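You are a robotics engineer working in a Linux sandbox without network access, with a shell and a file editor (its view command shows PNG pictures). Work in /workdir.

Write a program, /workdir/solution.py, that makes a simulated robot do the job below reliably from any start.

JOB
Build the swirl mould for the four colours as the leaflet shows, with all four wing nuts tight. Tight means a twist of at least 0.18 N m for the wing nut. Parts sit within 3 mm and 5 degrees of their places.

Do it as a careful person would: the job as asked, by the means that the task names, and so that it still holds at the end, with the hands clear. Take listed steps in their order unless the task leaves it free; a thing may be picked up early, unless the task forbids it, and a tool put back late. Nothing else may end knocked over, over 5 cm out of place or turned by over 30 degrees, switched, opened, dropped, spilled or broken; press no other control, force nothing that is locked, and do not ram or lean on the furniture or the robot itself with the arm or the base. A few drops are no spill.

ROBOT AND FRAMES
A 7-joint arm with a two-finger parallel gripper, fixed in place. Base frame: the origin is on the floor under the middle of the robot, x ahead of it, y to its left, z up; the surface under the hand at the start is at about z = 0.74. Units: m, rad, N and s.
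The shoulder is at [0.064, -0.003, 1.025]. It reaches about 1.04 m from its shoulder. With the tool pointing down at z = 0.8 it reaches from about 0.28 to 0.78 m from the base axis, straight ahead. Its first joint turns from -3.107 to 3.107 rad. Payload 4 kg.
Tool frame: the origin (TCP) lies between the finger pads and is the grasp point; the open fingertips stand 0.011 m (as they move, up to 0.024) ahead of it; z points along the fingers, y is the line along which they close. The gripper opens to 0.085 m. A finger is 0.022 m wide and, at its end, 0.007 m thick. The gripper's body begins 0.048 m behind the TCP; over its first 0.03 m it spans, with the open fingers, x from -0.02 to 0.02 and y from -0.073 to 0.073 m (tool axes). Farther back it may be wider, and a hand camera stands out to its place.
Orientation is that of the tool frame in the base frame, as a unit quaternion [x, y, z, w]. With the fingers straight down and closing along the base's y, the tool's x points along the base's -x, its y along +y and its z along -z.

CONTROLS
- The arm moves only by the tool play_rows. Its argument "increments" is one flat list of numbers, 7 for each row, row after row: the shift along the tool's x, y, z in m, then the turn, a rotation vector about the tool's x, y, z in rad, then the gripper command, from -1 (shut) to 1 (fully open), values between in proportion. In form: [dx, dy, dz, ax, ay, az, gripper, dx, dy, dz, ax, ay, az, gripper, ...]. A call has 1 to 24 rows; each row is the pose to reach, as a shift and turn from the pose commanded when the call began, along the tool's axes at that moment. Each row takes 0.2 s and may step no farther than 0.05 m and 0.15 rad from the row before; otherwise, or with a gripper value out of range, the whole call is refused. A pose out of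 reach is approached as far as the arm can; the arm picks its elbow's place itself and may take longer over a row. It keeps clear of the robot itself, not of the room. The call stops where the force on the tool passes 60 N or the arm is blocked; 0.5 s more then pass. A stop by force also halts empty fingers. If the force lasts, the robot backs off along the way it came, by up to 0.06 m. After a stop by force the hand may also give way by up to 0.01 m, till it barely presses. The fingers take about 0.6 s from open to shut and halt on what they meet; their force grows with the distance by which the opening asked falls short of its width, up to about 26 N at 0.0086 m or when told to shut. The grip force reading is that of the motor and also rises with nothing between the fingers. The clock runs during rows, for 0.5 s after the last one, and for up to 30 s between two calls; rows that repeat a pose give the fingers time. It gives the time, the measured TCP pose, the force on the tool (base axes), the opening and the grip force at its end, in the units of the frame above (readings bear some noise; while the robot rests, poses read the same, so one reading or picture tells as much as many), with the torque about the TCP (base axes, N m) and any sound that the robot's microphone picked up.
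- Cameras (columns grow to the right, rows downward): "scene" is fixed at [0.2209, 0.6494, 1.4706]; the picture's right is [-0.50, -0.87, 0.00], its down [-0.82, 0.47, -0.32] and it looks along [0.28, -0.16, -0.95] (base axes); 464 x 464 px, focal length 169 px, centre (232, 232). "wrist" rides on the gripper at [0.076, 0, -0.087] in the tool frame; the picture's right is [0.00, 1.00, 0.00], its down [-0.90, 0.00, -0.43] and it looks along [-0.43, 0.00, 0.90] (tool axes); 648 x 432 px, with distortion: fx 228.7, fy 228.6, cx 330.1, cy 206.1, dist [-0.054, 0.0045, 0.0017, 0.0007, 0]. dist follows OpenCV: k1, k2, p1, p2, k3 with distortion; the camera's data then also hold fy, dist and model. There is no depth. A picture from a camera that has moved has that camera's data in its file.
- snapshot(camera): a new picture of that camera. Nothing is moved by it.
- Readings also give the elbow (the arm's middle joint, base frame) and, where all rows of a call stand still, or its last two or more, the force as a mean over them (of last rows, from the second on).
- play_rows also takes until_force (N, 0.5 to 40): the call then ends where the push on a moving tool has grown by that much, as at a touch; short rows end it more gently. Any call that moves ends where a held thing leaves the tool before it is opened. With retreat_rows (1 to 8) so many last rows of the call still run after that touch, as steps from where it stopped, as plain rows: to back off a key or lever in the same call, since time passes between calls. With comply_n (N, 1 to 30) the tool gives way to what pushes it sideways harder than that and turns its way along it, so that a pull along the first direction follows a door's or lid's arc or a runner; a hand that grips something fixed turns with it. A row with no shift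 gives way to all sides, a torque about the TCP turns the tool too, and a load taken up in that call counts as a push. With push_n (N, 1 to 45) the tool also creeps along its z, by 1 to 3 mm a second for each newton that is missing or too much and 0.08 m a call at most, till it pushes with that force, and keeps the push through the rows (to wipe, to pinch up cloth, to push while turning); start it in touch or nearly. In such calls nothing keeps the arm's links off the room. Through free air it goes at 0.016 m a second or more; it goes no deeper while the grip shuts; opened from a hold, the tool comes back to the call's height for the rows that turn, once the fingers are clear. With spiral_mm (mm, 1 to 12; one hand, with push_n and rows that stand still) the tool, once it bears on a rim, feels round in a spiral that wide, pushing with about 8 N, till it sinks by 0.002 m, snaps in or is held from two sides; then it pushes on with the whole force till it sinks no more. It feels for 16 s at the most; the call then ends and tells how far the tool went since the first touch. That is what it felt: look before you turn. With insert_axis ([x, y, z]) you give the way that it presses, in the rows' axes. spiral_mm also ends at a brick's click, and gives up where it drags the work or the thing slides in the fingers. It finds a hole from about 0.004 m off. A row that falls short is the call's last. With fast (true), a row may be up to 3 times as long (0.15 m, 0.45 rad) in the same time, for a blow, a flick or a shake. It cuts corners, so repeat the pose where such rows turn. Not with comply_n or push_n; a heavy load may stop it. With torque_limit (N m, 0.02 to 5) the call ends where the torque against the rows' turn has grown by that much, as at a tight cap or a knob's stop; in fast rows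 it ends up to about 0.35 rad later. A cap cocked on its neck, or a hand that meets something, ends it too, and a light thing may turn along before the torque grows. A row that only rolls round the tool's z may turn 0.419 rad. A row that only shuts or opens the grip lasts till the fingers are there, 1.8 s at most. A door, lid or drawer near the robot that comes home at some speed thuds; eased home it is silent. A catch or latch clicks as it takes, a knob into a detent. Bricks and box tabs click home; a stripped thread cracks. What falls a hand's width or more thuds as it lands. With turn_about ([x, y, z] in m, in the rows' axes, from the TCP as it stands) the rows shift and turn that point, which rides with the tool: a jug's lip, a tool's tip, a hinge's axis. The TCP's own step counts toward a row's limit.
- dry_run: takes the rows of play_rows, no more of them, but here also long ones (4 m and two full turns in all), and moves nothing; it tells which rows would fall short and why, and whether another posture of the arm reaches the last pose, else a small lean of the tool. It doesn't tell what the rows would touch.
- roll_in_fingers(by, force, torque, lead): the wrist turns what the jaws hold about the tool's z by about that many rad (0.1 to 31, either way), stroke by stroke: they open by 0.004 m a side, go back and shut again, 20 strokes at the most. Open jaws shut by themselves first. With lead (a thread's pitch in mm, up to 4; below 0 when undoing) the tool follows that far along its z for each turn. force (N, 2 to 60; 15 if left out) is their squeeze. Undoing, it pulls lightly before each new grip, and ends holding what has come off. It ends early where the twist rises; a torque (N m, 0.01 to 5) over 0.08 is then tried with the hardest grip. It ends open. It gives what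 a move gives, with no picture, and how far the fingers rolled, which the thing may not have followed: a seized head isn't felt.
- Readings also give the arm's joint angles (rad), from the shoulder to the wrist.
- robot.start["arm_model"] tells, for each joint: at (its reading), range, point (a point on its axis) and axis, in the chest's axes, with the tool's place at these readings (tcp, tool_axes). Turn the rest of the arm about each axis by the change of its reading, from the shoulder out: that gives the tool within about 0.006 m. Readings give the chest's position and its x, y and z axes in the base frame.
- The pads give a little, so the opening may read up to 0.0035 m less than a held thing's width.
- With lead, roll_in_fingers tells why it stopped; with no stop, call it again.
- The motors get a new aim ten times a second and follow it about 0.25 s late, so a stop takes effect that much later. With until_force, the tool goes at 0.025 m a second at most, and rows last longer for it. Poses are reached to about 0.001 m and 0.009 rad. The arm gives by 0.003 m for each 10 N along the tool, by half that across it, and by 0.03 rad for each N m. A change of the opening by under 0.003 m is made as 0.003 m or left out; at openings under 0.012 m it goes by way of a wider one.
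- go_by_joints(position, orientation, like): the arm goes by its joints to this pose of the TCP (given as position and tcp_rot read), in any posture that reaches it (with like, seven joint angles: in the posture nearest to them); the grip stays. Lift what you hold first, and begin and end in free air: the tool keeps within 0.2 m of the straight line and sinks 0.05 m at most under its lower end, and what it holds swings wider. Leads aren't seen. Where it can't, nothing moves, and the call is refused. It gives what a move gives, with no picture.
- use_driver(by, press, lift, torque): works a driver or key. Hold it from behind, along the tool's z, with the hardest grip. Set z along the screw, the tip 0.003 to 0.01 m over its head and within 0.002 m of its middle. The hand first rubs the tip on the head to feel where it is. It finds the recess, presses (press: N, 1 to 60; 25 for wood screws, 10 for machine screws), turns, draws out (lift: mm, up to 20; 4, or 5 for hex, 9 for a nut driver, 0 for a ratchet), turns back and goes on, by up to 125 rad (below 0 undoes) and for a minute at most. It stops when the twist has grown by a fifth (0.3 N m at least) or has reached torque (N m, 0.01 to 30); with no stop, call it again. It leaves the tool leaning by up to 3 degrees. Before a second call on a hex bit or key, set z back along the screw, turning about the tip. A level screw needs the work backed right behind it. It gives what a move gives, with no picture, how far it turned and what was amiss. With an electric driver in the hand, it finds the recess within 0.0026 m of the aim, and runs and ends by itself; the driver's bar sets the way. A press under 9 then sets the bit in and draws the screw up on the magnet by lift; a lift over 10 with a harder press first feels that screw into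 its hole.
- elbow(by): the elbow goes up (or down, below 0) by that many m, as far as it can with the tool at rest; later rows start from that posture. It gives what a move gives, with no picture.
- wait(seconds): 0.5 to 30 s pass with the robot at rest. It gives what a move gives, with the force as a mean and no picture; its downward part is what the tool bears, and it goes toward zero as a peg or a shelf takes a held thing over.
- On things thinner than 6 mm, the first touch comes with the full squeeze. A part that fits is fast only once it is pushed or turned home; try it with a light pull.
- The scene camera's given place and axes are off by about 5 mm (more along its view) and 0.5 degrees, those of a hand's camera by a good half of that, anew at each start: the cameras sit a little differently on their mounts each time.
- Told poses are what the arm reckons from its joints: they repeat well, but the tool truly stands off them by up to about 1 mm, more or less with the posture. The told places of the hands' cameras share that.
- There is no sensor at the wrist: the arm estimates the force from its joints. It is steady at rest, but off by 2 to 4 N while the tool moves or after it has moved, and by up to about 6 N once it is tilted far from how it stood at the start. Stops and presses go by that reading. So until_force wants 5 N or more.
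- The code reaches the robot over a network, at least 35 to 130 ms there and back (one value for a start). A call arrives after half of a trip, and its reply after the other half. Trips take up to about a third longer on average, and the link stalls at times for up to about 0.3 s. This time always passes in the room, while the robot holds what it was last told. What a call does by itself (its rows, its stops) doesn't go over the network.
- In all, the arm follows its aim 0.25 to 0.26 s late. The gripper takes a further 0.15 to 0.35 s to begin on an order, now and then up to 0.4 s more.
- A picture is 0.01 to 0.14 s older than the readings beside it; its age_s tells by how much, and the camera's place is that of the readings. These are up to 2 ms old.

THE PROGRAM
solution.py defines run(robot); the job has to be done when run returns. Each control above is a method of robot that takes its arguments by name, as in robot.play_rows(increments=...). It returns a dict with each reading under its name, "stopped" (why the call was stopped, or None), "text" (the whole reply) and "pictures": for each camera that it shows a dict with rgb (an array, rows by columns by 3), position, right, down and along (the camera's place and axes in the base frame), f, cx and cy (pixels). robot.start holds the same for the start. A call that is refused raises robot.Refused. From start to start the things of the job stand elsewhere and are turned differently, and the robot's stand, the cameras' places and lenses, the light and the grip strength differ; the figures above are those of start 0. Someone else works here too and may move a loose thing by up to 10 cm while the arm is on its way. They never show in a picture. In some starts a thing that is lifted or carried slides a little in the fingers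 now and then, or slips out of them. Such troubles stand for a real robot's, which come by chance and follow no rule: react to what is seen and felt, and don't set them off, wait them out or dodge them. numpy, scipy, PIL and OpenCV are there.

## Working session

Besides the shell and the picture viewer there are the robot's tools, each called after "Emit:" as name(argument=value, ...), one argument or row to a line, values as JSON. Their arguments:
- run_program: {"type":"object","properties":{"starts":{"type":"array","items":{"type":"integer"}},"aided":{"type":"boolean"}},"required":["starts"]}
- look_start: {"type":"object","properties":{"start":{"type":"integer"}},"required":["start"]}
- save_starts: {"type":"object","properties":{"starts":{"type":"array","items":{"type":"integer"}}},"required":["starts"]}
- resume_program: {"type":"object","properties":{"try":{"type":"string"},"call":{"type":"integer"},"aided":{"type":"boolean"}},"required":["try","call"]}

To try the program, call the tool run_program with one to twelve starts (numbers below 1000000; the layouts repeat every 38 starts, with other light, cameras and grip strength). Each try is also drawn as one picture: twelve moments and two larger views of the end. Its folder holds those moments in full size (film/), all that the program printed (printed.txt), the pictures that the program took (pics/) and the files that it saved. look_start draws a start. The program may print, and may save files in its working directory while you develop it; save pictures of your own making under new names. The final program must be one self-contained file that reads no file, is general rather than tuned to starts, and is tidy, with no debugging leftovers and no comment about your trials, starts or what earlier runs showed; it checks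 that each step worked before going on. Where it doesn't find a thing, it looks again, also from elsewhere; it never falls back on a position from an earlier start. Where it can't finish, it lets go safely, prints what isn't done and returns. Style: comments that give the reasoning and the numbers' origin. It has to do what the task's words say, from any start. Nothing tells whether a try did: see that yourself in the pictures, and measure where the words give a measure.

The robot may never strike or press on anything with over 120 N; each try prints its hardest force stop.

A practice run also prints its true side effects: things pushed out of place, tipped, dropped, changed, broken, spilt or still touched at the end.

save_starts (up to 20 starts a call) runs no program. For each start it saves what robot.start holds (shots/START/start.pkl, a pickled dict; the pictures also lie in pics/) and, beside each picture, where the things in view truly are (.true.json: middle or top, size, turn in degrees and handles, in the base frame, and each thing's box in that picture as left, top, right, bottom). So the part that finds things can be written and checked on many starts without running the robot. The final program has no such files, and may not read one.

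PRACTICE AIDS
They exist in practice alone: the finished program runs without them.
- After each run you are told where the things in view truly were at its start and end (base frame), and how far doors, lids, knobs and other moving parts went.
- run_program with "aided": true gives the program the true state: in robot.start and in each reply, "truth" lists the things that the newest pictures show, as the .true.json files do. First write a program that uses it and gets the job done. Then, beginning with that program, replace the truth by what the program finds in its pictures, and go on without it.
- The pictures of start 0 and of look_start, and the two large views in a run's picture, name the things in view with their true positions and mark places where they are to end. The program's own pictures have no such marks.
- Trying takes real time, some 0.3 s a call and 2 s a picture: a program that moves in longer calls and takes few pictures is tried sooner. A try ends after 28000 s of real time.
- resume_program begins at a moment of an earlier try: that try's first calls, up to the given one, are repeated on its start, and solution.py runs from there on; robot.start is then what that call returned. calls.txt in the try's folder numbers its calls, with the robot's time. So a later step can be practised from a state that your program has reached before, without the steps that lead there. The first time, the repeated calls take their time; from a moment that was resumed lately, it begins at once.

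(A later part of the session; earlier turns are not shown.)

```bash
cd /workdir; cat src/40_vision.py src/45_find.py
```

```text
# ---------------------------------------------------------------------------
# Seeing: pictures from the hand camera, and the fit of a shape's edges to them.
# ---------------------------------------------------------------------------


def sample(image, pixels, how=cv2.INTER_LINEAR):
    """Values of an image at a two-dimensional array of (column, row) pairs."""
    return cv2.remap(image, pixels.astype(np.float32), None, how, borderMode=cv2.BORDER_REPLICATE)


class Picture:
    def __init__(self, data, tool, opening, mount):
        self.rgb = np.asarray(data["rgb"], np.float32)
        self.focal = np.array([data["f"], data.get("fy", data["f"])])
        self.centre = np.array([data["cx"], data["cy"]]) - 0.5  # told from the first pixel's corner
        self.distortion = data.get("dist", np.zeros(5))
        self.tool, self.opening = tool, opening
        self.hand = placed(np.vstack([fingers(opening), BODY]), self.tool)
        self.set_mount(mount)

    def set_mount(self, mount):
        self.place = self.tool @ mount
        self.eye = self.place[:3, 3]

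    def project(self, points):
        """Pixels of points in the base frame. Points behind or far beside the camera land off the picture."""
        local = (points - self.eye) @ self.place[:3, :3]
        x, y = np.moveaxis(np.clip(local[..., :2] / np.maximum(local[..., 2:], 1e-3), -2.2, 2.2), -1, 0)
        k1, k2, p1, p2 = self.distortion[:4]
        square = x * x + y * y
        radial = 1 + square * (k1 + k2 * square)
        bent = np.stack([x * radial + 2 * p1 * x * y + p2 * (square + 2 * x * x),
                         y * radial + 2 * p2 * x * y + p1 * (square + 2 * y * y)], axis=-1)
        return bent * self.focal + self.centre

    def inside(self, pixels, margin=3):
        rows, columns = self.rgb.shape[:2]
        return np.all((pixels > margin) & (pixels < (columns - 1 - margin, rows - 1 - margin)), axis=-1)


def camera_place(data):
    axes = np.c_[data["right"], data["down"], data["along"]]
    return pose(data["position"], Rotation.from_matrix(axes).as_rotvec())


def seen_edges(shape, T, picture, others):
    """Points and tangents, in the shape's frame, of the edges that the picture should show."""
    points, tangents, one, other = shape.edges.transpose(1, 0, 2)
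    sight = unit(carry(inv(T), picture.eye) - points)
    sideways = np.cross(tangents, sight)
    points = points + shape.radii[:, None] * unit(sideways)
    # A face seen at under 3 degrees, or an edge seen end on, gives no line of its own.
    keep = (np.maximum((one * sight).sum(1), (other * sight).sum(1)) > 0.05) | (shape.radii != 0)
    keep &= (np.linalg.norm(sideways, axis=1) > 0.2) & picture.inside(picture.project(carry(T, points)))
    boxes = np.vstack([placed(shape.cores, T), others, NO_BOXES if shape.name == "pads" else picture.hand])
    lifted = points + 1.5 * MM * sight
    keep[keep] = ~hidden(carry(T, lifted[keep]), picture.eye, boxes)
    return points[keep], tangents[keep]


PROFILE_STEP = 0.25  # px


class Trace:
    """One picture's contrast across a shape's edges, and how each edge moves as the shape does."""

    def __init__(self, picture, points, tangents, frame, reach):
        self.pixels = picture.project(points)
        along = unit(picture.project(points + 0.1 * MM * tangents) - self.pixels)
        self.across = along[:, ::-1] * (1, -1)
        moves = picture.project(points + 0.1 * MM * np.eye(3)[:, None]) - self.pixels
        self.pull = (moves * self.across).sum(2).T / (0.1 * MM)
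        self.points = points
        self.rates = self.rates_in(frame)
        self.offsets = np.arange(-reach, reach + 1e-6, PROFILE_STEP)
        taps = np.arange(-reach - 0.5, reach + 0.5 + 1e-6, PROFILE_STEP)
        line = self.pixels[:, None] + taps[:, None] * self.across[:, None]
        profile = sum(sample(picture.rgb, line + k * along[:, None], cv2.INTER_CUBIC) for k in (-1, 0, 1)) / 3
        change = np.linalg.norm(profile[:, 4:] - profile[:, :-4], axis=2)
        # Contrast is taken against the brightness, so that dark parts count too.
        self.contrast = change / (profile[:, 2:-2].mean(2) + 40)
        self.change = change

    def rates_in(self, frame):
        """Pixels that each edge moves for a shift along, or a turn about, the axes of a frame."""
        axes = frame[:3, :3]
        return np.hstack([self.pull @ axes, np.cross(self.points - frame[:3, 3], self.pull) @ axes])

    def peaks(self):
        """Offset of the edge nearest to each sample, in px, and its contrast."""
        rows = np.arange(len(self.change))
        last = len(self.offsets) - 2
        at = np.argmax(self.change * np.exp(-0.5 * (self.offsets / self.offsets[-1]) ** 2), axis=1).clip(1, last)
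        for _ in range(3):
            at = (at + np.argmax(self.change[rows[:, None], at[:, None] + (-1, 0, 1)], axis=1) - 1).clip(1, last)
        before, top, after = self.change[rows[:, None], at[:, None] + (-1, 0, 1)].T
        fine = np.clip(0.5 * (before - after) / np.minimum(before - 2 * top + after, -1e-6), -1, 1)
        return self.offsets[at] + PROFILE_STEP * fine, self.contrast[rows, at] * (top >= np.maximum(before, after))


Fit = namedtuple("Fit", "pose support count")
FAINT = 0.09  # contrast of an edge that is just told from the grain


def settle(lines, change, spread):
    """One step of least squares. Faint edges and those far from the model count little."""
    rates = np.vstack([line.rates for line in lines]) * spread
    offsets, contrast = np.hstack([line.peaks() for line in lines])
    weighted = rates.T * contrast**2 / (contrast**2 + FAINT**2) / (1 + (offsets / (0.3 * lines[0].offsets[-1])) ** 2)
    return change + spread * np.linalg.solve(weighted @ rates + np.eye(len(spread)), weighted @ offsets - change / spread)


def best_change(lines, spread):
    """The change, within the spread, that brings most contrast under the edges: a narrowing random search."""
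    rates = np.vstack([line.rates for line in lines])
    contrast = np.vstack([line.contrast for line in lines])
    some = slice(None, None, len(rates) // 500 + 1)
    rates, merit = rates[some], (contrast / (contrast + 2 * FAINT))[some]
    merit[:, [0, -1]] = 0
    rows, middle = np.arange(len(rates)), merit.shape[1] // 2
    random = np.random.default_rng(0)
    best = np.zeros((1, len(spread)))
    for scale in (1.0, 0.4, 0.15):
        trials = np.vstack([best, random.normal(best[random.integers(len(best), size=1200)], scale)])
        at = np.rint((trials * spread) @ rates.T / PROFILE_STEP + middle).astype(int).clip(0, 2 * middle)
        best = trials[np.argsort(0.002 * (trials**2).sum(1) - merit[rows, at].mean(1))[:12]]
    return best[0] * spread


def fit(shape, T, pictures, others, spread, frame=None, search=6):
    """Lays the shape's edges on the pictures, starting from the pose T.

    spread holds how far T may be off: three shifts and three turns in the given frame, or else
    about the shape's middle. A search over that range, up to `search` px, picks the right lines; least squares
    then settles on them. support is the share of the expected edges that were found in place.
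    """
    spread = np.asarray(spread, float)
    if frame is None:
        frame = pose(carry(T, corners(shape.boxes).mean(0)))
    seen = [(picture, *seen_edges(shape, T, picture, others)) for picture in pictures]
    seen = [entry for entry in seen if len(entry[1]) >= 6]
    if not seen:
        return Fit(T, 0.0, 0)

    def posed(change):
        return frame @ pose(change[:3], change[3:]) @ inv(frame) @ T

    def traces(change, reach):
        now = posed(change)
        return [Trace(picture, carry(now, points), tangents @ now[:3, :3].T, frame, reach)
                for picture, points, tangents in seen]

    change = best_change(traces(np.zeros(6), search), spread) if search else np.zeros(6)
    for reach in (2.5, 1.75, 1.5):
        change = settle(traces(change, reach), change, spread)
    lines = traces(change, 1.5)
    offsets, contrast = np.hstack([line.peaks() for line in lines])
    return Fit(posed(settle(lines, change, spread)), np.mean((np.abs(offsets) < 0.8) & (contrast > FAINT)), len(offsets))


def calibrate(pictures, mount, base):
    """The camera's true place on the hand, from pictures taken with open jaws.

    The finger pads fix where it sits. The base, which lies flat and stays put from one picture to
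    the next, fixes how it is turned. The unknowns are six for the mount and six for the base.
    """
    shape = pads(np.mean([picture.opening for picture in pictures]))

    def traces(change, reach, with_base):
        lines = []
        for picture in pictures:
            picture.set_mount(mount @ pose(change[:3], change[3:6]))
            for target, T in [(shape, picture.tool), (BASE, base @ pose(change[6:9], change[9:]))][:1 + with_base]:
                points, tangents = seen_edges(target, T, picture, NO_BOXES)
                if len(points) > 20:
                    lines.append(Trace(picture, carry(T, points), tangents @ T[:3, :3].T, T, reach))
                    lines[-1].rates = np.hstack([-lines[-1].rates_in(picture.place), (target is BASE) * lines[-1].rates])
        return lines

    change = best_change(traces(np.zeros(12), 22, False), np.array([3 * MM] * 3 + [0] * 9))
    change += best_change(traces(change, 6, True), np.array([0.3 * MM] * 3 + [0.3 * DEG] * 3 + [3 * MM, 3 * MM, 0, 0, 0, 0.5 * DEG]))
    spread = np.array([4 * MM] * 3 + [0.4 * DEG] * 3 + [5 * MM, 5 * MM, 0.5 * MM, 0.03 * DEG, 0.03 * DEG, 1 * DEG])
    for reach in (2.5, 2.5, 1.75, 1.5, 1.5):
        change = settle(traces(change, reach, True), change, spread)
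    return mount @ pose(change[:3], change[3:6])


# ---------------------------------------------------------------------------
# Finding: colour tells roughly where a thing is, then its edges tell exactly.
# ---------------------------------------------------------------------------

# Colours count against the table's wood, which takes out the light and the camera's cast.
# Each is log(R/G) and log(G/B), how far the two may be off, and the range of log(G).
TINTS = {
    "wood": (0.0, 0.0, 0.16, -1.0, 0.4),
    "slate": (-0.33, -0.48, 0.09, -0.9, -0.08),
    "paper": (-0.17, -0.28, 0.11, -0.05, 1.0),
    "grey": (-0.22, -0.37, 0.09, -0.15, 0.3),
    "white": (-0.19, -0.32, 0.11, 0.15, 1.0),
    "steel": (-0.19, -0.32, 0.11, -0.35, 1.0),
    "neutral": (-0.19, -0.32, 0.2, -9, 9),
    "black": (-0.19, -0.32, 0.13, -1.6, -0.45),
    "pink": (0.42, -0.55, 0.3, -1.6, 0.4),
    "teal": (-1.4, -0.36, 0.75, -1.6, 0.5),
    "brass": (0.08, 0.75, 0.55, -1.2, 0.8),
}
COLOURED = ("pink", "teal", "brass")  # these show on shaded sides as well; the others on lit tops only
LAYER = 6 * MM


def colours(picture):
    light = np.log(cv2.GaussianBlur(picture.rgb, (0, 0), 0.6) + 4)
    return np.dstack([light[..., 0] - light[..., 1], light[..., 1] - light[..., 2], light[..., 1]])


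def wood_colour(pictures):
    """The wood is by far the largest warm-coloured thing in view."""
    pixels = np.vstack([colours(picture)[::3, ::3].reshape(-1, 3) for picture in pictures])
    return np.median(pixels[np.all((pixels[:, :2] > (0.08, 0.15)) & (pixels[:, :2] < (0.6, 0.75)), axis=1)], axis=0)


def likeness(colour, tint):
    """How much each pixel looks like a tint, from 0 to 1. "bare" is wood or board, and "edge" is any contrast.

    "rim of" a tint is where that tint ends.
    """
    if tint.startswith("rim of "):
        return cv2.blur(cv2.morphologyEx(likeness(colour, tint.split()[-1]), cv2.MORPH_GRADIENT, None), (3, 3))
    if tint == "something":
        return 1 - likeness(colour, "bare")
    if tint == "bare":
        return np.maximum(likeness(colour, "wood"), likeness(colour, "slate"))
    if tint == "edge":
        light = np.exp(colour[..., 2])
        slope = np.hypot(*np.gradient(light)) / (light + 0.25)
        return slope / (slope + 0.06)
    red, yellow, width, darkest, brightest = TINTS[tint]
    off = np.hypot(colour[..., 0] - red, colour[..., 1] - yellow) / width
    lit = np.minimum(colour[..., 2] - darkest, brightest - colour[..., 2]) / 0.15 + 0.5
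    return np.clip(lit, 0, 1) / (1 + off**6)


def probes(shape, T):
    """What a shape should show from above, as (tint, points): its colour, its upper edges, and the ground beside it."""
    points, normals = shape.faces.transpose(1, 0, 2)
    inner = carry(T, points[normals @ T[2, :3] > (-0.5 if shape.tint in COLOURED else 0.5)])
    points, _, one, other = (shape.edges[shape.radii == 0] @ T[:3, :3].T).transpose(1, 0, 2)
    points, out = points + T[:3, 3], (one + other) * (1, 1, 0)
    upper = points[np.maximum(one[:, 2], other[:, 2]) > 0.5]
    outer = (points + max(4, shape.step * 0.7) * MM * unit(out))[np.linalg.norm(out, axis=1) > 0.3]
    outer = outer[(apart(outer, placed(shape.boxes, T)) > 2 * MM) & (outer[:, 2] > inner[:, 2].min() - 10 * MM)]
    ground = "wood" if shape.tint == "slate" else "bare"
    random = np.random.default_rng(0)
    return [(tint, random.permutation(points)[:70]) for tint, points in ((shape.tint, inner), ("edge", upper), (ground, outer))]


def outline_map(picture, boxes):
    """For each pixel, the height of the highest of the boxes that it may show, or 0."""
    tops = np.zeros(picture.rgb.shape[:2], np.float32)
    for ends in sorted(corners(boxes).reshape(-1, 8, 3), key=lambda ends: ends[:, 2].max()):
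        outline = cv2.convexHull(np.rint(picture.project((ends[:, None] + ends) / 2)).astype(np.int32).reshape(-1, 2))
        cv2.fillConvexPoly(tops, outline, ends[:, 2].max())
        cv2.polylines(tops, [outline], True, ends[:, 2].max(), 3)
    return tops


class Survey:
    """Pictures of one area from several sides, less what known things account for in them."""

    def __init__(self, pictures, wood, area, half, cell):
        self.pictures, self.area, self.half, self.cell = pictures, at_height(area, 0), np.array(half), cell
        self.colours = [(colours(picture) - own).astype(np.float32)
                        for picture, own in zip(pictures, np.broadcast_to(wood, (len(pictures), 3)))]
        # A pixel that is accounted for tells only about places above the thing that it shows.
        self.tops = [np.pad(outline_map(picture, picture.hand[:-3])[2:-2, 2:-2] * 2, 2, constant_values=2) for picture in pictures]
        self.open = [np.float32(tops == 0) for tops in self.tops]
        self.images = {}
        grid = np.stack(np.meshgrid(*(np.arange(-h, h, cell) for h in half), [0], indexing="ij"), -1)[:, :, 0]
        self.floor = carry(self.area, grid)

    def cover(self, boxes, tint=None):
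        """Accounts for the pixels where these boxes are; given their tint, only for those that show it, as things may lie on them."""
        self.images = {}
        for picture, colour, mask, tops in zip(self.pictures, self.colours, self.open, self.tops):
            own = outline_map(picture, boxes)
            shown = (own > 0) * (likeness(colour, tint) if tint else 1)
            mask *= 1 - shown
            np.maximum(tops, own * (shown > 0.1), out=tops)

    def confine(self):
        """Leaves out what is grey beyond the area: floor and walls have the colours of steel and of the mould."""
        rim = np.vstack([self.floor[0], self.floor[:, -1], self.floor[-1, ::-1], self.floor[::-1, 0]]) + TABLE * UP
        for picture, colour, mask, tops in zip(self.pictures, self.colours, self.open, self.tops):
            beyond = cv2.fillPoly(np.ones_like(mask), [np.rint(picture.project(rim)).astype(np.int32)], 0)
            mask *= 1 - beyond * likeness(colour, "neutral")
            np.maximum(tops, beyond * 2, out=tops)
        return self

    def vote(self, tint, pixels, heights):
        """In what share of the pictures points at these pixels and heights show a tint. Unseen ones count as undecided."""
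        if tint not in self.images:
            self.images[tint] = [np.dstack([likeness(colour, tint) * mask, mask, tops])
                                 for colour, mask, tops in zip(self.colours, self.open, self.tops)]
        shown, seen = 0.1, 0.3
        for votes, mask, tops in (cv2.split(sample(*entry)) for entry in zip(self.images[tint], pixels)):
            shown, seen = shown + votes, seen + np.maximum(mask, tops < heights)
        return shown / seen

    def share(self, tint, points):
        return self.vote(tint, (picture.project(points[None]) for picture in self.pictures), points[:, 2])[0]

    def layer(self, tint, height):
        """The share all over the area at one height. The projection is smooth, so every fourth cell is enough for it."""
        coarse = cv2.resize(self.floor, None, fx=0.25, fy=0.25) + height * UP
        pixels = (cv2.resize(np.float32(picture.project(coarse)), self.floor.shape[1::-1]) for picture in self.pictures)
        return self.vote(tint, pixels, float(height))

    def score(self, shape, T):
        return np.mean([self.share(tint, points).mean() for tint, points in probes(shape, T)])

    def search(self, shape, lying, count):
        """The best places for a shape that lies so, over all shifts and turns on the table: (score, pose) pairs."""
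        sets = probes(shape, lying)
        points = np.vstack([points for _, points in sets])
        weights = np.hstack([np.full(len(points), 1 / len(points) / len(sets), np.float32) for _, points in sets])
        keys = [(tint, round(z / LAYER)) for tint, points in sets for z in points[:, 2]]
        layers = sorted(set(keys))
        layer = np.array([layers.index(key) for key in keys])
        centre = points[np.argmin(np.linalg.norm(sets[0][1] - sets[0][1].mean(0), axis=1))] * (1, 1, 0)
        size = np.linalg.norm((points - centre)[:, :2], axis=1).max()
        rim = int(size / self.cell) + 2
        volume = np.pad([self.layer(tint, points[layer == i, 2].mean()) for i, (tint, _) in enumerate(layers)],
                        ((0, 0), (rim, rim), (rim, rim)))
        stride = max(1, round(shape.step * 0.6 * MM / self.cell))
        cells = np.argwhere(volume[np.unique(layer[:len(sets[0][1])])].max(0)[::stride, ::stride] > 0.4) * stride
        yaws = np.linspace(0, 2 * np.pi, max(24, int(6 * size / stride / self.cell)), endpoint=False)
        scores = np.zeros((len(cells), len(yaws)))
        for i, yaw in enumerate(yaws):
            steps = np.rint(carry(turn_z(yaw), points - centre)[:, :2] / self.cell).astype(int)
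            offsets = (layer * volume.shape[1] + steps[:, 0]) * volume.shape[2] + steps[:, 1]
            scores[:, i] = volume.take((cells @ (volume.shape[2], 1))[:, None] + offsets) @ weights
        found = []
        while len(found) < count and scores.max(initial=0) > 0.05:
            best, i = np.unravel_index(scores.argmax(), scores.shape)
            spot = self.area @ shift(*((cells[best] - rim) * self.cell - self.half))
            found.append((scores[best, i], spot @ turn_z(yaws[i]) @ pose(-centre) @ lying))
            scores[np.linalg.norm(cells - cells[best], axis=1) * self.cell < 0.02] = 0
        return found

    def without(self, boxes, tint):
        rest = copy.copy(self)
        rest.open, rest.tops = copy.deepcopy((self.open, self.tops))
        rest.cover(boxes, tint)
        return rest

    def hunt(self, shape, cue, others):
        """Likely poses of a shape at any tilt and height, the best first.

        Many random poses each climb towards where all pictures show the shape's colour and edges. The laggards drop out.
        """
        size, origin = np.array([self.cell, self.cell, 3 * MM]), np.r_[-self.half, TABLE]
        tint, edge = (np.pad(np.dstack([self.layer(tint, z) for z in np.arange(TABLE, TABLE + 0.18, size[2])]), 1)
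                      for tint in (shape.tint, cue))
        # What a part hides seems to have its colour, but the part can't be inside something else.
        cells = np.argwhere(tint > 0.4)
        tint[tuple(cells[apart(carry(self.area, origin + (cells - 1) * size), others) < 0].T)] = 0
        edge *= ndimage.maximum_filter(tint, 3)
        cells = np.argwhere((tint > 0.6) & (edge > 0.3))
        if not len(cells):
            return []
        random, centre = np.random.default_rng(0), middle(shape, np.eye(4))
        rims, _, one, other = random.permutation(shape.edges)[:60].transpose(1, 0, 2)
        points = np.vstack([rims, random.permutation(shape.faces[:, 0])[:20], (rims + 8 * MM * unit(one + other))[:20]]) - centre
        length = np.linalg.norm(points, axis=1).max()

        def merit(places, turns):
            """The colour has to fill the shape, and to end where it does."""
            cloud = np.float32(turns.as_matrix() / size[:, None]) @ np.float32(points.T) + np.float32((places - origin) / size + 1.5)[..., None]
            at = np.ravel_multi_index(tuple(cloud.astype(int).transpose(1, 0, 2)), tint.shape, mode="clip")
            return tint.take(at[:, :-20]).mean(1) - 0.4 * tint.take(at[:, -20:]).mean(1) + 2 * edge.take(at[:, :60]).mean(1)

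        turns = Rotation.random(40000, random)
        places = origin + (random.choice(cells, len(turns)) - 1) * size - turns.apply(random.choice(points[:60], len(turns)))
        scores = merit(places, turns)
        for scale, climbers in zip(np.geomspace(1, 0.15, 16), np.geomspace(800, 40, 16).astype(int)):
            best = leaders(scores, np.rint(places / (2 * length)), climbers).repeat(10000 // climbers)
            # Each try varies only some of the six freedoms, since a long thing is far better fixed in some than in others.
            change = random.normal(0, scale, (len(best), 6)) * random.random((len(best), 6)) ** 3
            change[::len(best) // climbers] = 0
            places, turns = places[best] + turns[best].apply(change[:, :3]) * 0.4 * length, turns[best] * Rotation.from_rotvec(change[:, 3:])
            scores = merit(places, turns).reshape(climbers, -1)
            best = scores.argmax(1) + np.arange(climbers) * scores.shape[1]
            places, turns, scores = places[best], turns[best], scores.max(1)
        return [self.area @ pose(places[i], turns[i].as_rotvec()) @ pose(-centre) for i in np.argsort(-scores)]


def leaders(scores, groups, count):
    """Indices of the best scores. Each counts for less the more there are ahead of it in its group, so that no place takes all."""
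    order = np.argsort(-scores)[:20 * count]
    ahead = Counter()
    handicap = []
    for group in map(tuple, groups[order]):
        handicap.append(ahead[group] / count)
        ahead[group] += 1
    return order[np.argsort(handicap - scores[order])[:count]]


def lowest(shape, T):
    return carry(T, shape.edges[:, 0])[:, 2].min()


def resting(shape, T, height=TABLE):
    """T raised or lowered till the shape's lowest point is at this height."""
    return moved(T, (height - lowest(shape, T)) * UP)


def middle(shape, T):
    return carry(T, (corners(shape.boxes).min(0) + corners(shape.boxes).max(0)) / 2)


def about_middle(shape, T, turn):
    """T turned about the shape's middle by a rotation vector in the outer frame."""
    return pose(middle(shape, T), turn) @ pose(-middle(shape, T)) @ T


def farthest(shape, A, B):
    """How far a shape's corners lie apart at most between two poses."""
    points = corners(shape.boxes)
    return np.linalg.norm(carry(A, points) - carry(B, points), axis=1).max()


def settled(shape, T):
    """Most things lie flat on the table or on a board, and bars on their rails."""
    axis = T[:3, np.argmax(np.abs(T[2, :3]))]
    for option in (about_middle(shape, T, np.cross(axis * np.sign(axis[2]), UP)), T):
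        level = np.clip(round((lowest(shape, option) - TABLE) / (BOARD_TOP * MM)), 0, 2 if shape is BAR else 1)
        option = resting(shape, option, TABLE + level * BOARD_TOP * MM)
        if farthest(shape, T, option) < 3.5 * MM and gap(T, option)[1] < 6 * DEG:
            return option
    return T


def spread(side, up, tilt, turn):
    """How far a pose may be off, from mm and degrees."""
    return np.array([side * MM, side * MM, up * MM, tilt * DEG, tilt * DEG, turn * DEG])


def lying(shape, *turns):
    """Poses of a shape, turned about its length by so many degrees, halfway between table and board."""
    return [resting(shape, turn_x(turn * DEG), TABLE + BOARD_TOP * MM / 2) for turn in turns]


# How many there are of each thing, how they may lie, and how far off their colour may put them.
# Large things come first, as they hide small ones.
Kind = namedtuple("Kind", "count poses spread")
KINDS = {
    LEAFLET: Kind(1, [shift(z=TABLE + 3 * MM) @ turn_x(55 * DEG)], spread(8, 1, 0.5, 2)),
    BASE: Kind(1, [shift(z=TABLE)], spread(4, 0.3, 0.05, 1.5)),
    WALL: Kind(2, lying(WALL, 0, 90, -90), spread(4, 4, 1, 1.5)),
    DIVIDER: Kind(3, lying(DIVIDER, 0, 90, -90), spread(4, 4, 1, 1.5)),
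    END: Kind(2, lying(END, 0, 90, -90), spread(4, 4, 1.5, 4)),
    PIN: Kind(2, lying(PIN, 0, 90), spread(3, 4, 2, 3)),
    COMB: Kind(1, lying(COMB, 0, 90, 180), spread(4, 4, 2, 3)),
    BAR: Kind(2, [shift(z=TABLE + 0.016)] + lying(BAR, 0), spread(4, 4, 1.5, 3)),
    NUT: Kind(4, lying(NUT, 0, 90, 118), spread(3, 4, 8, 10)),
}
BOARDS = Kind(2, [shift(z=TABLE)], spread(5, 0.3, 0.05, 2))
FALLEN = spread(4, 4, 5, 4)
Sighting = namedtuple("Sighting", "merit pose")
# Colour score plus edge support. Real things come to 1.0 or more, mostly to 1.3; chance matches to 0.95 or less.
CONVINCING, CLEAR = 0.98, 1.25


def sighting(survey, shape, T, others, play):
    """A fit near T and its merit. A few edges match anywhere, and nothing lies inside the table or another thing."""
    one = fit(shape, T, survey.pictures, others, play)
    buried = np.mean(apart(carry(one.pose, shape.edges[:, 0]), others) < -2 * MM)
    if shape in SEATS and (lowest(shape, one.pose) < TABLE - 5 * MM or buried > 0.25 and shape is not PIN):
        return Sighting(0, one.pose)
    return Sighting(one.support * min(1, one.count / 100) + survey.score(shape, one.pose), one.pose)


def turned_over(shape, T):
    """The other three ways that a shape's body can fill the same place."""
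    centre = shape.boxes[0, 3] if shape is DIVIDER else middle(shape, np.eye(4))
    return [T @ pose(centre, np.pi * axis) @ pose(-centre) for axis in np.eye(3)]


def right_way_round(shape, T, pictures, others):
    """Only their grooves tell the two sides of a wall or an end apart. Grooves out of sight count as undecided."""
    def shown(T):
        one = fit(shape.grooves, T, pictures, others, spread(0.3, 0.3, 0.1, 0.1), search=0)
        return (one.support * one.count + 3) / (one.count + 10)

    return max((T, T @ turn_z(np.pi)), key=shown) if shape.grooves else T


def find(survey, shape, kind, others, hints=()):
    """Poses of up to kind.count things of one shape, the clearest first. Hints are places where one was seen before."""
    def new(T):
        return all(clearance(placed(shape.boxes, T), placed(shape.boxes, old)) > (-MM if shape is not DIVIDER else -2.5 * MM)
                   and np.linalg.norm(middle(shape, T) - middle(shape, old)) > 5 * MM for old in found)

    def best_with(poses, play):
        sightings.extend(sighting(survey, shape, T, others, play) for T in poses)
        return max((seen for seen in sightings if new(seen.pose)), key=lambda seen: seen.merit, default=Sighting(0, None))

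    def variants(seen):
        return [seen.pose, *turned_over(shape, seen.pose)] if seen.merit else []

    guesses = [guess for T in kind.poses for guess in survey.search(shape, T, 6 * kind.count)]
    guesses = [T for _, T in sorted(guesses, key=lambda guess: -guess[0])]
    found, sightings, hunted = [], [], set()
    best_with(hints, kind.spread)
    # One thing gives rise to many guesses, so they are tried a few at a time, and weeded after each find.
    for _ in range(kind.count + 1):
        best = best_with([about_middle(shape, T, turn * UP) for T in guesses[:4] for turn in (0, np.pi)], kind.spread)
        if shape in SEATS:
            best = best_with(variants(best), FALLEN)
            for cue in ("rim of " + shape.tint, "edge"):
                if best.merit < CLEAR and (cue, len(found)) not in hunted:  # it may have fallen, and lie in any way
                    hunted.add((cue, len(found)))
                    rest = survey.without(np.vstack([NO_BOXES] + [placed(shape.boxes, T) for T in found]), shape.tint)
                    best = best_with(variants(best_with(rest.hunt(shape, cue, others), FALLEN)), FALLEN)
        found += [best.pose] if best.merit > CONVINCING else []
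        guesses = [T for T in guesses[4:] if new(T)]
        if len(found) == kind.count:
            break
    return found
```

```bash
cd /workdir; cat dev/aid.py dev/drop.py dev/sub.py dev/sim.py; cat lg.sh ov.sh; ls; ls runs 2>/dev/null | tail -20
```

```text
import pickle, time, sys, traceback
LOG=open('log.txt','w')
def log(*a):
    print(*a,file=LOG,flush=True)
KIND={'mould base':BASE,'brass pin':PIN,'long mould wall':WALL,'slotted mould end':END,'divider':DIVIDER,'spacer comb':COMB,'clamp bar':BAR,'wing nut':NUT,'divider board':DIVIDER_BOARD,'mould wall board':WALL_BOARD,'swirl mould leaflet':LEAFLET}
def fmt(T): return f"{np.round(T[:3,3]/MM,1).tolist()} {np.round(rotvec(T)/DEG,1).tolist()}"
TRUTH={}
class Spy:
    def __init__(s,robot):
        s.r=robot; s.start=robot.start; s.Refused=robot.Refused; s.n=0; s.truth=[]; s.t=0
    def __getattr__(s,name):
        f=getattr(s.r,name)
        def g(**k):
            o=f(**k); s.n+=1
            if name=='snapshot':
                tr=o.get('truth',[]); s.truth=tr['things'] if isinstance(tr,dict) else tr
                log(f'#{s.n} snapshot')
            elif name=='dry_run': log(f'#{s.n} dry',o['text'])
            else:
                s.t=o['time_s']
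                kk={a:b for a,b in k.items() if a!='increments'}
                log(f"#{s.n} {name} {len(k.get('increments',[]))//7} {kk or ''} t={o['time_s']} p={o['position']} F={o['force']} M={o['ft_torque']} op={o['opening']} ff={o['finger_force']} j3={o['joint angles'][2]} {(o['stopped'] or '')[:90]}",{a:b for a,b in o.items() if a not in('stopped','text','time_s','position','tcp_rot','force','ft_torque','opening','finger_force','joint angles','elbow','chest position','chest axes','pictures','truth') and not a.startswith(('joints allow','stopped in','mean force'))} or '')
            return o
        return g
_fit=fit; FITS=open('fits.pkl','wb'); NPIC=[0]; QUIET=[0]
_look=Hands.look
def look(self):
    p=_look(self); NPIC[0]+=1; p.k=NPIC[0]
    pickle.dump(('pic',p.k,p.tool,p.opening,self.mount,self.robot.n,self.robot.truth),FITS); FITS.flush()
    return p
Hands.look=look
def fit(shape,T,pictures,others,spread,axes=None,search=6,**k):
    f=_fit(shape,T,pictures,others,spread,axes,search,**k)
    if len(pictures)<3 and not QUIET[0] and hasattr(pictures[0],'k'):
        log(f'   fit {shape.name} p{pictures[0].k} n={f.count} s={f.support:.2f} d={fmt(inv(T)@f.pose)}')
        pickle.dump(('fit',[p.k for p in pictures],shape.name if shape.name!='mould' else (shape.edges.astype(np.float32),shape.radii.astype(np.float32),shape.cores),T,others.astype(np.float32),spread,axes,search,f.pose,f.support),FITS); FITS.flush()
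    return f
_find=find
def find(*a,**k):
    QUIET[0]+=1
    try: return _find(*a,**k)
    finally: QUIET[0]-=1
def freeze(w):
    return dict(table=w.table,clutter=w.clutter,keep_out=w.keep_out,things=[(t.shape.name,t.pose,None if t.seat is None else (-1 if t.shape is BASE else [s is t.seat for s in SEATS[t.shape]].index(True)),t.tight,t.cleared) for t in w.things])
def thaw(d):
    w=World(d['table']); w.clutter=d.get('clutter',NO_BOXES); w.keep_out=d['keep_out']; S={s.name:s for s in KIND.values()}
    for n,T,k,tight,cl in d['things']:
        t=Thing(S[n],T); t.seat=None if k is None else np.eye(4) if k<0 else SEATS[S[n]][k]; t.tight=tight; t.cleared=cl; w.things.append(t)
    return w
def save_state(h,tag):
    if not h.world: return
    d=dict(world=freeze(h.world),mount=h.mount,aim=h.arm.aim,tcp=h.arm.tcp,jaws=h.arm.jaws,n=h.robot.n,wood=h.wood,rounds=h.rounds,release=h.release,grip=h.grip,taken=h.taken,grasp=h.grasp and tuple(h.grasp),held=h.world.things.index(h.held) if h.held in h.world.things else None,k=NPIC[0])
    pickle.dump(('state',h.robot.n,tag,d),FITS); FITS.flush()
def load_state(h,run,n):
    f=open(f'/workdir/runs/{run}/fits.pkl','rb')
    while 1:
        r=pickle.load(f)
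        if r[0]=='state' and r[1]==n: break
    d=r[3]; h.world=thaw(d['world']); h.arm.aim=d['aim']; h.arm.jaws=d['jaws']; h.robot.n=n
    for k in ('mount','wood','rounds','release','grip','taken'): setattr(h,k,d[k])
    h.grasp=d['grasp'] and Grasp(*d['grasp']); h.held=None if d['held'] is None else h.world.things[d['held']]
def wrap_method(name,before=None,after=None,quiet=0):
    f=getattr(Builder,name)
    def g(self,*a,**k):
        if before: before(self,*a)
        QUIET[0]+=quiet
        try: o=f(self,*a,**k)
        finally: QUIET[0]-=quiet
        if after: after(self,o,*a)
        return o
    setattr(Builder,name,g)
def lean(T): return round(np.degrees(np.arccos(np.clip(-T[2,2],-1,1))))
def verror(h,t):
    c=[x for x in h.robot.truth if KIND.get(x['name']) is t.shape]
    if not c: return ''
    m=middle(t.shape,t.pose); x=min(c,key=lambda x:np.linalg.norm(m-x['centre']))
    return f"err={np.round((m-x['centre'])/MM,1).tolist()} tilt {x['tilt']}/{np.degrees(np.arccos(np.clip(t.pose[2,2],-1,1))):.0f} yaw {x['yaw']}/{heading(t.pose[:3,0])/DEG:.1f}"
wrap_method('step',lambda h:(save_state(h,'step'),log(f'=== STEP call {h.robot.n} t={h.robot.t} built {len(h.world.built())}')))
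wrap_method('look_round',lambda h:(save_state(h,'round'),log(f'=== ROUND call {h.robot.n}')),lambda h,o:log('=== STOCK',' '.join(f'{s.name}:{len(h.world.all_of(s))}' for s in KIND.values() if len(h.world.all_of(s))!=(KINDS[s].count if s in KINDS else 1)) or 'complete'))
wrap_method('back_off',lambda h:(save_state(h,'back'),log(f'=== BACK call {h.robot.n}')))
wrap_method('holds_on',None,lambda h,o,t,c:log('=== holds',t.shape.name,len(o),verror(h,t) or fmt(t.pose)))
wrap_method('shove',lambda h,t,a,b:log('=== shove',t.shape.name,fmt(a),np.round((b-a)[:3,3]/MM)))
wrap_method('take',lambda h,t,m:log('=== take',t.shape.name,'lean',lean(m.take.part@m.grasp.pose),lean(m.leave.part@m.grasp.pose),'w',m.grasp.width,'open',round(m.take.opening,4),round(m.leave.opening,4),'cost',round(m.cost,2)))
wrap_method('set_down',lambda h,l:log('=== set_down',fmt(l.part)))
wrap_method('stand_in_holders',lambda h,l:log('=== holders',fmt(l.part)))
wrap_method('haul',lambda h,p:log('=== haul',np.round(gap(p[0],p[-1]),3)))
_fs=fit_seated
def fit_seated(w,t,p):
    QUIET[0]+=t.shape is NUT
    f=_fs(w,t,p); QUIET[0]-=t.shape is NUT
    if t.shape is NUT: log(f'=== nut s={f.support:.2f} n={f.count}',fmt(inv(w.base.pose@t.seat)@f.pose))
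    return f
wrap_method('look_into_seat',None,lambda h,o,s,seat:log('=== into seat',s.name,len(h.world.built(s))))
_Trouble=Trouble.__init__
def _ti(s,*a): _Trouble(s,*a); log('=== TROUBLE',*a)
Trouble.__init__=_ti

MOST_SETBACKS=5
_bo=Builder.back_off
def _limit(h):
    if h.robot.t>LIMIT: h.setbacks=99
    _bo(h)
LIMIT=2000; Builder.back_off=_limit
def main(robot):
    try: job(Spy(robot))
    except Exception: log(traceback.format_exc()); print(traceback.format_exc()[-600:])

# practice only: opens the fingers for a moment in a lift or travel, to see the recovery work
DROP=dict(row=None,rng=None,p=0.3,w=0,left=99,kinds=None,span=(1,14))
_getattr=Spy.__getattr__
def _ga(s,name):
    g=_getattr(s,name)
    if name!='play_rows': return g
    def h(**k):
        if DROP['row'] is None: return g(**k)
        rows=np.array(k['increments']).reshape(-1,7)
        if (rows[:,6]>-0.99).any() or 'until_force' in k: DROP['row']=None; return g(**k)
        if DROP['row']>=len(rows): DROP['row']-=len(rows); return g(**k)
        i=DROP['row']; DROP['row']=None
        rows=np.vstack([rows,[rows[-1]]*4])[:min(i+4,24)]
        rows[i:i+3,6]=min(1,2*(DROP['w']+0.009)/WIDEST-1)
        log('=== INJECT row',i); DROP['left']-=1
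        g(increments=rows.ravel().tolist())
        o=g(increments=[0,0,0,0,0,0,-1]*4); o['stopped']='injected drop'
        return o
    return h
Spy.__getattr__=_ga
def _arm(h,o,t,m):
    if DROP['rng'] is None: DROP['rng']=np.random.default_rng(int(np.asarray(h.robot.start['pictures']['scene']['rgb']).sum())%99991+SALT)
    if t.seat is None and DROP['left']>0 and (not DROP['kinds'] or t.shape.name in DROP['kinds']) and DROP['rng'].random()<DROP.get(t.shape.name,DROP['p'])*(0.4 if hasattr(t,'was') else 1):
        DROP['row']=int(DROP['rng'].integers(*DROP['span'])); DROP['w']=m.grasp.width
SALT=0
wrap_method('take',None,_arm)
def sub(path,*pairs):
    path='/workdir/'+path; s=open(path).read()
    for a,b in zip(pairs[::2],pairs[1::2]):
        assert s.count(a)==1,(path,a,s.count(a))
        s=s.replace(a,b)
    open(path,'w').write(s)
def cut(path,start,end,new):
    path='/workdir/'+path; s=open(path).read(); a=s.index(start); b=s.index(end,a) if end else len(s)
    open(path,'w').write(s[:a]+new+s[b:])
# the real Builder.step with the hands faked
from data import *
import time
def lean(T): return np.degrees(np.arccos(np.clip(-T[2,2],-1,1)))
class Fake(Builder):
    def __init__(s,w):
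        s.world=w; s.random=np.random.default_rng(0); s.held=s.doubt=None; s.setbacks=0; s.out=[]; s.at=from_polar(heading(w.table[:3,0]),0.5,1.05,0)
    def look(s): return None
    def confirm(s,*a): pass
    def look_closely(s,t): pass
    def shove(s,t,a,b): s.out.append('shove'); t.pose=moved(t.pose,(b-a)[:3,3]-SHOVE_RUN_UP*unit((b-a)[:3,3]))
    def take(s,t,m):
        t.pose=m.take.part; A=t.pose@m.grasp.pose; s.m=m; s.held=t
        s.r1=route(s.at,A@shift(z=-STAND_OFF),hand(m.take.opening),s.world.obstacles()); s.at=A
    def lift(s,h): s.at=moved(s.at,h*UP)
    def put(s,leave,rise,tag):
        t,m=s.held,s.m; B=leave.part@m.grasp.pose
        r2=route(s.at,moved(B,rise*UP),np.vstack([hand(m.grasp.width),placed(t.shape.boxes,inv(m.grasp.pose))]),s.world.obstacles(t))
        if tag or lean(s.at)>11 or not(s.r1 and r2): s.out.append(f"{t.shape.name[0]}{tag}{lean(s.at):.0f}/{lean(B):.0f}"+('' if s.r1 else '!R1')+('' if r2 else '!R2'))
        s.at=B@shift(z=-STAND_OFF); t.pose=leave.part; s.held=None
        if tag: t.pose=tipped(t.shape,t.pose,lowest(t.shape,t.pose))
    def set_down(s,leave): s.put(leave,PULL_OUT,'s' if abs(leave.part[2,2])>0.85 else 'R')
    def build_in(s,seat,leave): t=s.held; s.put(leave,ENTRY[t.shape]-THREAD*(t.shape is NUT)+HOVER+0.015,''); t.seat=seat
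    def stand_in_holders(s,leave): s.put(leave,0.04,'h')
    def let_go(s,o): pass
    def screw_down(s,n): n.tight=True
    def haul(s,path):
        d=gap(path[0],path[-1]); s.out.append(f'H{d[0]*1000:.0f},{d[1]/DEG:.0f}'); s.world.move_mould(path[-1])
def play(w,n=45):
    f=Fake(w); t0=time.time()
    try:
        for _ in range(n):
            if not f.step(): break
        else: f.out.append('!LOOP')
    except Trouble as e: f.out.append(f'!{e} [{len(w.loose(due(w)))}]')
    return ' '.join(f.out)+f' {time.time()-t0:.0f}s'
def one(i): return play(true_world(i))
if __name__=='__main__':
    from multiprocessing import Pool
    L=[int(a) for a in sys.argv[1:]] or range(38)
    with Pool(2) as p:
        for i,o in zip(L,p.imap(one,L)): print(i,o,flush=True)
#!/bin/bash
# lg.sh run from to
sed -n "$2,$3p" runs/$1/log.txt | sed 's/play_rows/pr/; s/ j3=[-0-9.]*//; s/M=\[[^]]*\] //; s/{.mean force.*//; s/.until_force.: /uf/; s/the force on the tool changed by about/dF/; s/, /,/g' | grep -v snapshot | cut -c1-${4:-130}
#!/bin/bash
grep -n '^===' runs/$1/log.txt | grep -v -E 'STEP|BACK|ROUND' | sed 's/=== //; s/0000000000[0-9]*//; s/the arm did not get where it should//; s/; the commanded.*//; s/, /,/g' | cut -c1-${2:-105}
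build.sh
crop.py
data
dev
explib.py
lg.sh
lib.py
ov.sh
pics
runs
sheet.py
shots
solution.py
src
start0
tab.py
tab2.py
v
v.png
026_start59
026_start61
026_start62
027_start15
027_start16
027_start25
027_start26
027_start27
027_start29
027_start30
027_start32
028_start29
029_start20
029_start21
029_start23
029_start24
029_start36
029_start37
029_start64
029_start67
```

```bash
cd /workdir; grep -l '=== shove' runs/*/log.txt; for r in $(grep -l '=== shove' runs/*/log.txt); do echo $r; grep '^===' $r | grep -v -E 'STEP|BACK|ROUND' | grep -A4 '=== shove' | cut -c1-120 | head -24; done; cat dev/resume.py dev/t_drops.py
```

```text
runs/027_start29/log.txt
runs/029_start20/log.txt
runs/029_start23/log.txt
runs/027_start29/log.txt
=== shove divider [126.8, 685.4, 768.9] [167.2, 66.6, -0.0] [-23. -22.   0.]
=== holds divider 28 err=[-0.4, -0.7, 0.1] tilt 88/87 yaw -91.0/-90.8
=== holds divider 6 err=[-0.4, -0.7, 0.1] tilt 88/87 yaw -91.0/-90.8
=== shove divider [72.0, 758.8, 772.0] [-117.2, -115.7, -20.7] [ -0. -32.   0.]
=== holds divider 23 err=[-0.3, -0.8, -0.2] tilt 88/87 yaw -91.0/-90.9
=== holds divider 6 err=[-0.3, -0.8, -0.2] tilt 88/87 yaw -91.0/-90.9
=== shove divider [113.2, 681.4, 769.4] [167.2, 66.6, -0.0] [-23. -22.   0.]
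=== holds divider 25 err=[0.6, -0.7, -0.2] tilt 88/88 yaw -83.0/-83.4
=== holds divider 6 err=[0.6, -0.7, -0.2] tilt 88/88 yaw -83.0/-83.4
=== shove divider [95.2, 678.7, 769.4] [163.7, 74.9, -0.0] [-21. -24.   0.]
=== holds divider 18 err=[-0.1, -1.2, -0.8] tilt 89/88 yaw -74.0/-74.1
=== holds divider 8 err=[-0.1, -1.2, -0.8] tilt 89/88 yaw -74.0/-74.1
=== shove divider [81.1, 660.3, 768.9] [167.2, 66.6, -0.0] [-23. -22.   0.]
runs/029_start20/log.txt
=== shove nut [11.6, 555.9, 773.6] [-86.3, 158.0, 0.0] [31. 48.  0.]
=== holds nut 74 err=[0.7, 0.4, 0.3] tilt 90/90 yaw 45.0/-135.8
=== take nut lean 10 80 w 0.0346 open 0.0566 0.0566 cost 5.01
=== nut s=0.75 n=142 [-0.1, 0.3, 5.4] [0.1, 0.4, 123.4]
=== nut s=0.66 n=122 [0.3, 0.5, 5.1] [0.4, -0.1, 121.3]
runs/029_start23/log.txt
=== shove pin [327.1, 423.5, 781.2] [-140.7, -56.1, 15.0] [-23. -22.   0.]
=== holds pin 0 err=[1.3, -1.7, 9.3] tilt 90/101 yaw -43.0/110.9
=== holds pin 0 err=[1.3, -1.7, 9.3] tilt 90/101 yaw -43.0/110.9
=== shove pin [327.1, 422.5, 785.5] [-140.7, -56.1, 15.0] [-23. -22.   0.]
=== holds pin 4 err=[1.3, -2.2, 5.8] tilt 90/78 yaw -43.0/-51.1
=== take pin lean 43 70 w 0.01 open 0.018 0.032 cost 8.98
=== TROUBLE the fingers missed the pin
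=== STOCK complete
--
=== shove pin [225.1, 332.2, 780.6] [56.5, -154.7, -41.5] [24. 21.  0.]
=== holds pin 0 err=[-0.2, 0.8, 1.1] tilt 90/91 yaw -44.0/135.9
=== holds pin 0 err=[-0.2, 0.8, 1.1] tilt 90/91 yaw -44.0/135.9
=== TROUBLE no pin is found that can be taken

# practice only: go on from a saved state, and stop after a kind of part
_init=Builder.__init__
def _resumed(h,robot):
    _init(h,robot)
    if RESUME: load_state(h,*RESUME)
Builder.__init__=_resumed
_due=due
def due(w):
    s=_due(w); order=list(SEATS)
    return None if s is None or order.index(s)>order.index(UNTIL) else s
RESUME=None; UNTIL=NUT; LIMIT=9000
from dropsim import *
from collections import Counter
C=pickle.load(open('/workdir/data/drops.pkl','rb'))
def case(k):
    i,d,j=C[k]; w=World(d['table']); w.clutter=d['clutter']; w.keep_out=d['keep_out']
    for n,T,q,tight,cl in d['things']:
        t=Thing(SHAPES[n],T); t.seat=None if q is None else np.eye(4) if q<0 else SEATS[SHAPES[n]][q]; t.tight=tight; t.cleared=cl; w.things.append(t)
    return w,w.things[j]
def chain(w,t,n=5):
    out=[]; seats=open_seats(w,t.shape) if due(w) is t.shape else []
    for _ in range(n):
        for choice in (None,odd_grasps(t.shape)):
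            H=holds_for(t.shape,t.pose,w.obstacles(t),choice)
            if any(best_fitting(w,t,H,s) for s in seats): return out+['Fit' if choice else 'fit']
            m=H and best_set_down(w,t,H,free_spots(w,t))
            if m: break
        if not m:
            sh=best_shove(w,t,np.random.default_rng(0))
            if not sh: return out+['NOMOVE' if H else 'NOHOLD']
            d=sh[1][:3,3]-sh[0][:3,3]; t.pose=settle_pose(t.shape,moved(t.pose,d-6*MM*unit(d)),w.boxes(t),np.random.default_rng(0)); out.append('shove'); continue
        out.append('Set' if choice else 'set'); t.pose=m.leave.part
        if not seats: return out
        if t.pose[2,2]>0.85: t.pose=resting(t.shape,pose(t.pose[:3,3],(0,0,heading(t.pose[:3,0]))),corners(t.boxes)[:,2].min())
    return out+['LOOP']
def one(k):
    w,t=case(k); m=middle(t.shape,t.pose); l=carry(inv(w.base.pose),m)
    where='mould' if clearance(t.boxes,np.vstack([x.boxes for x in w.built()]))<0.003 else 'else'
    return k,t.shape.name,where,' '.join(chain(w,t))
if __name__=='__main__':
    from multiprocessing import Pool
    with Pool(2) as p: R=p.map(one,[int(a) for a in sys.argv[1:]] or range(len(C)),4)
    pickle.dump(R,open('/workdir/data/drops_out.pkl','wb'))
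    for s in SEATS:
        for where in ('else','mould'): print(s.name,where,dict(Counter(r[3] for r in R if r[1]==s.name and r[2]==where).most_common()))
```

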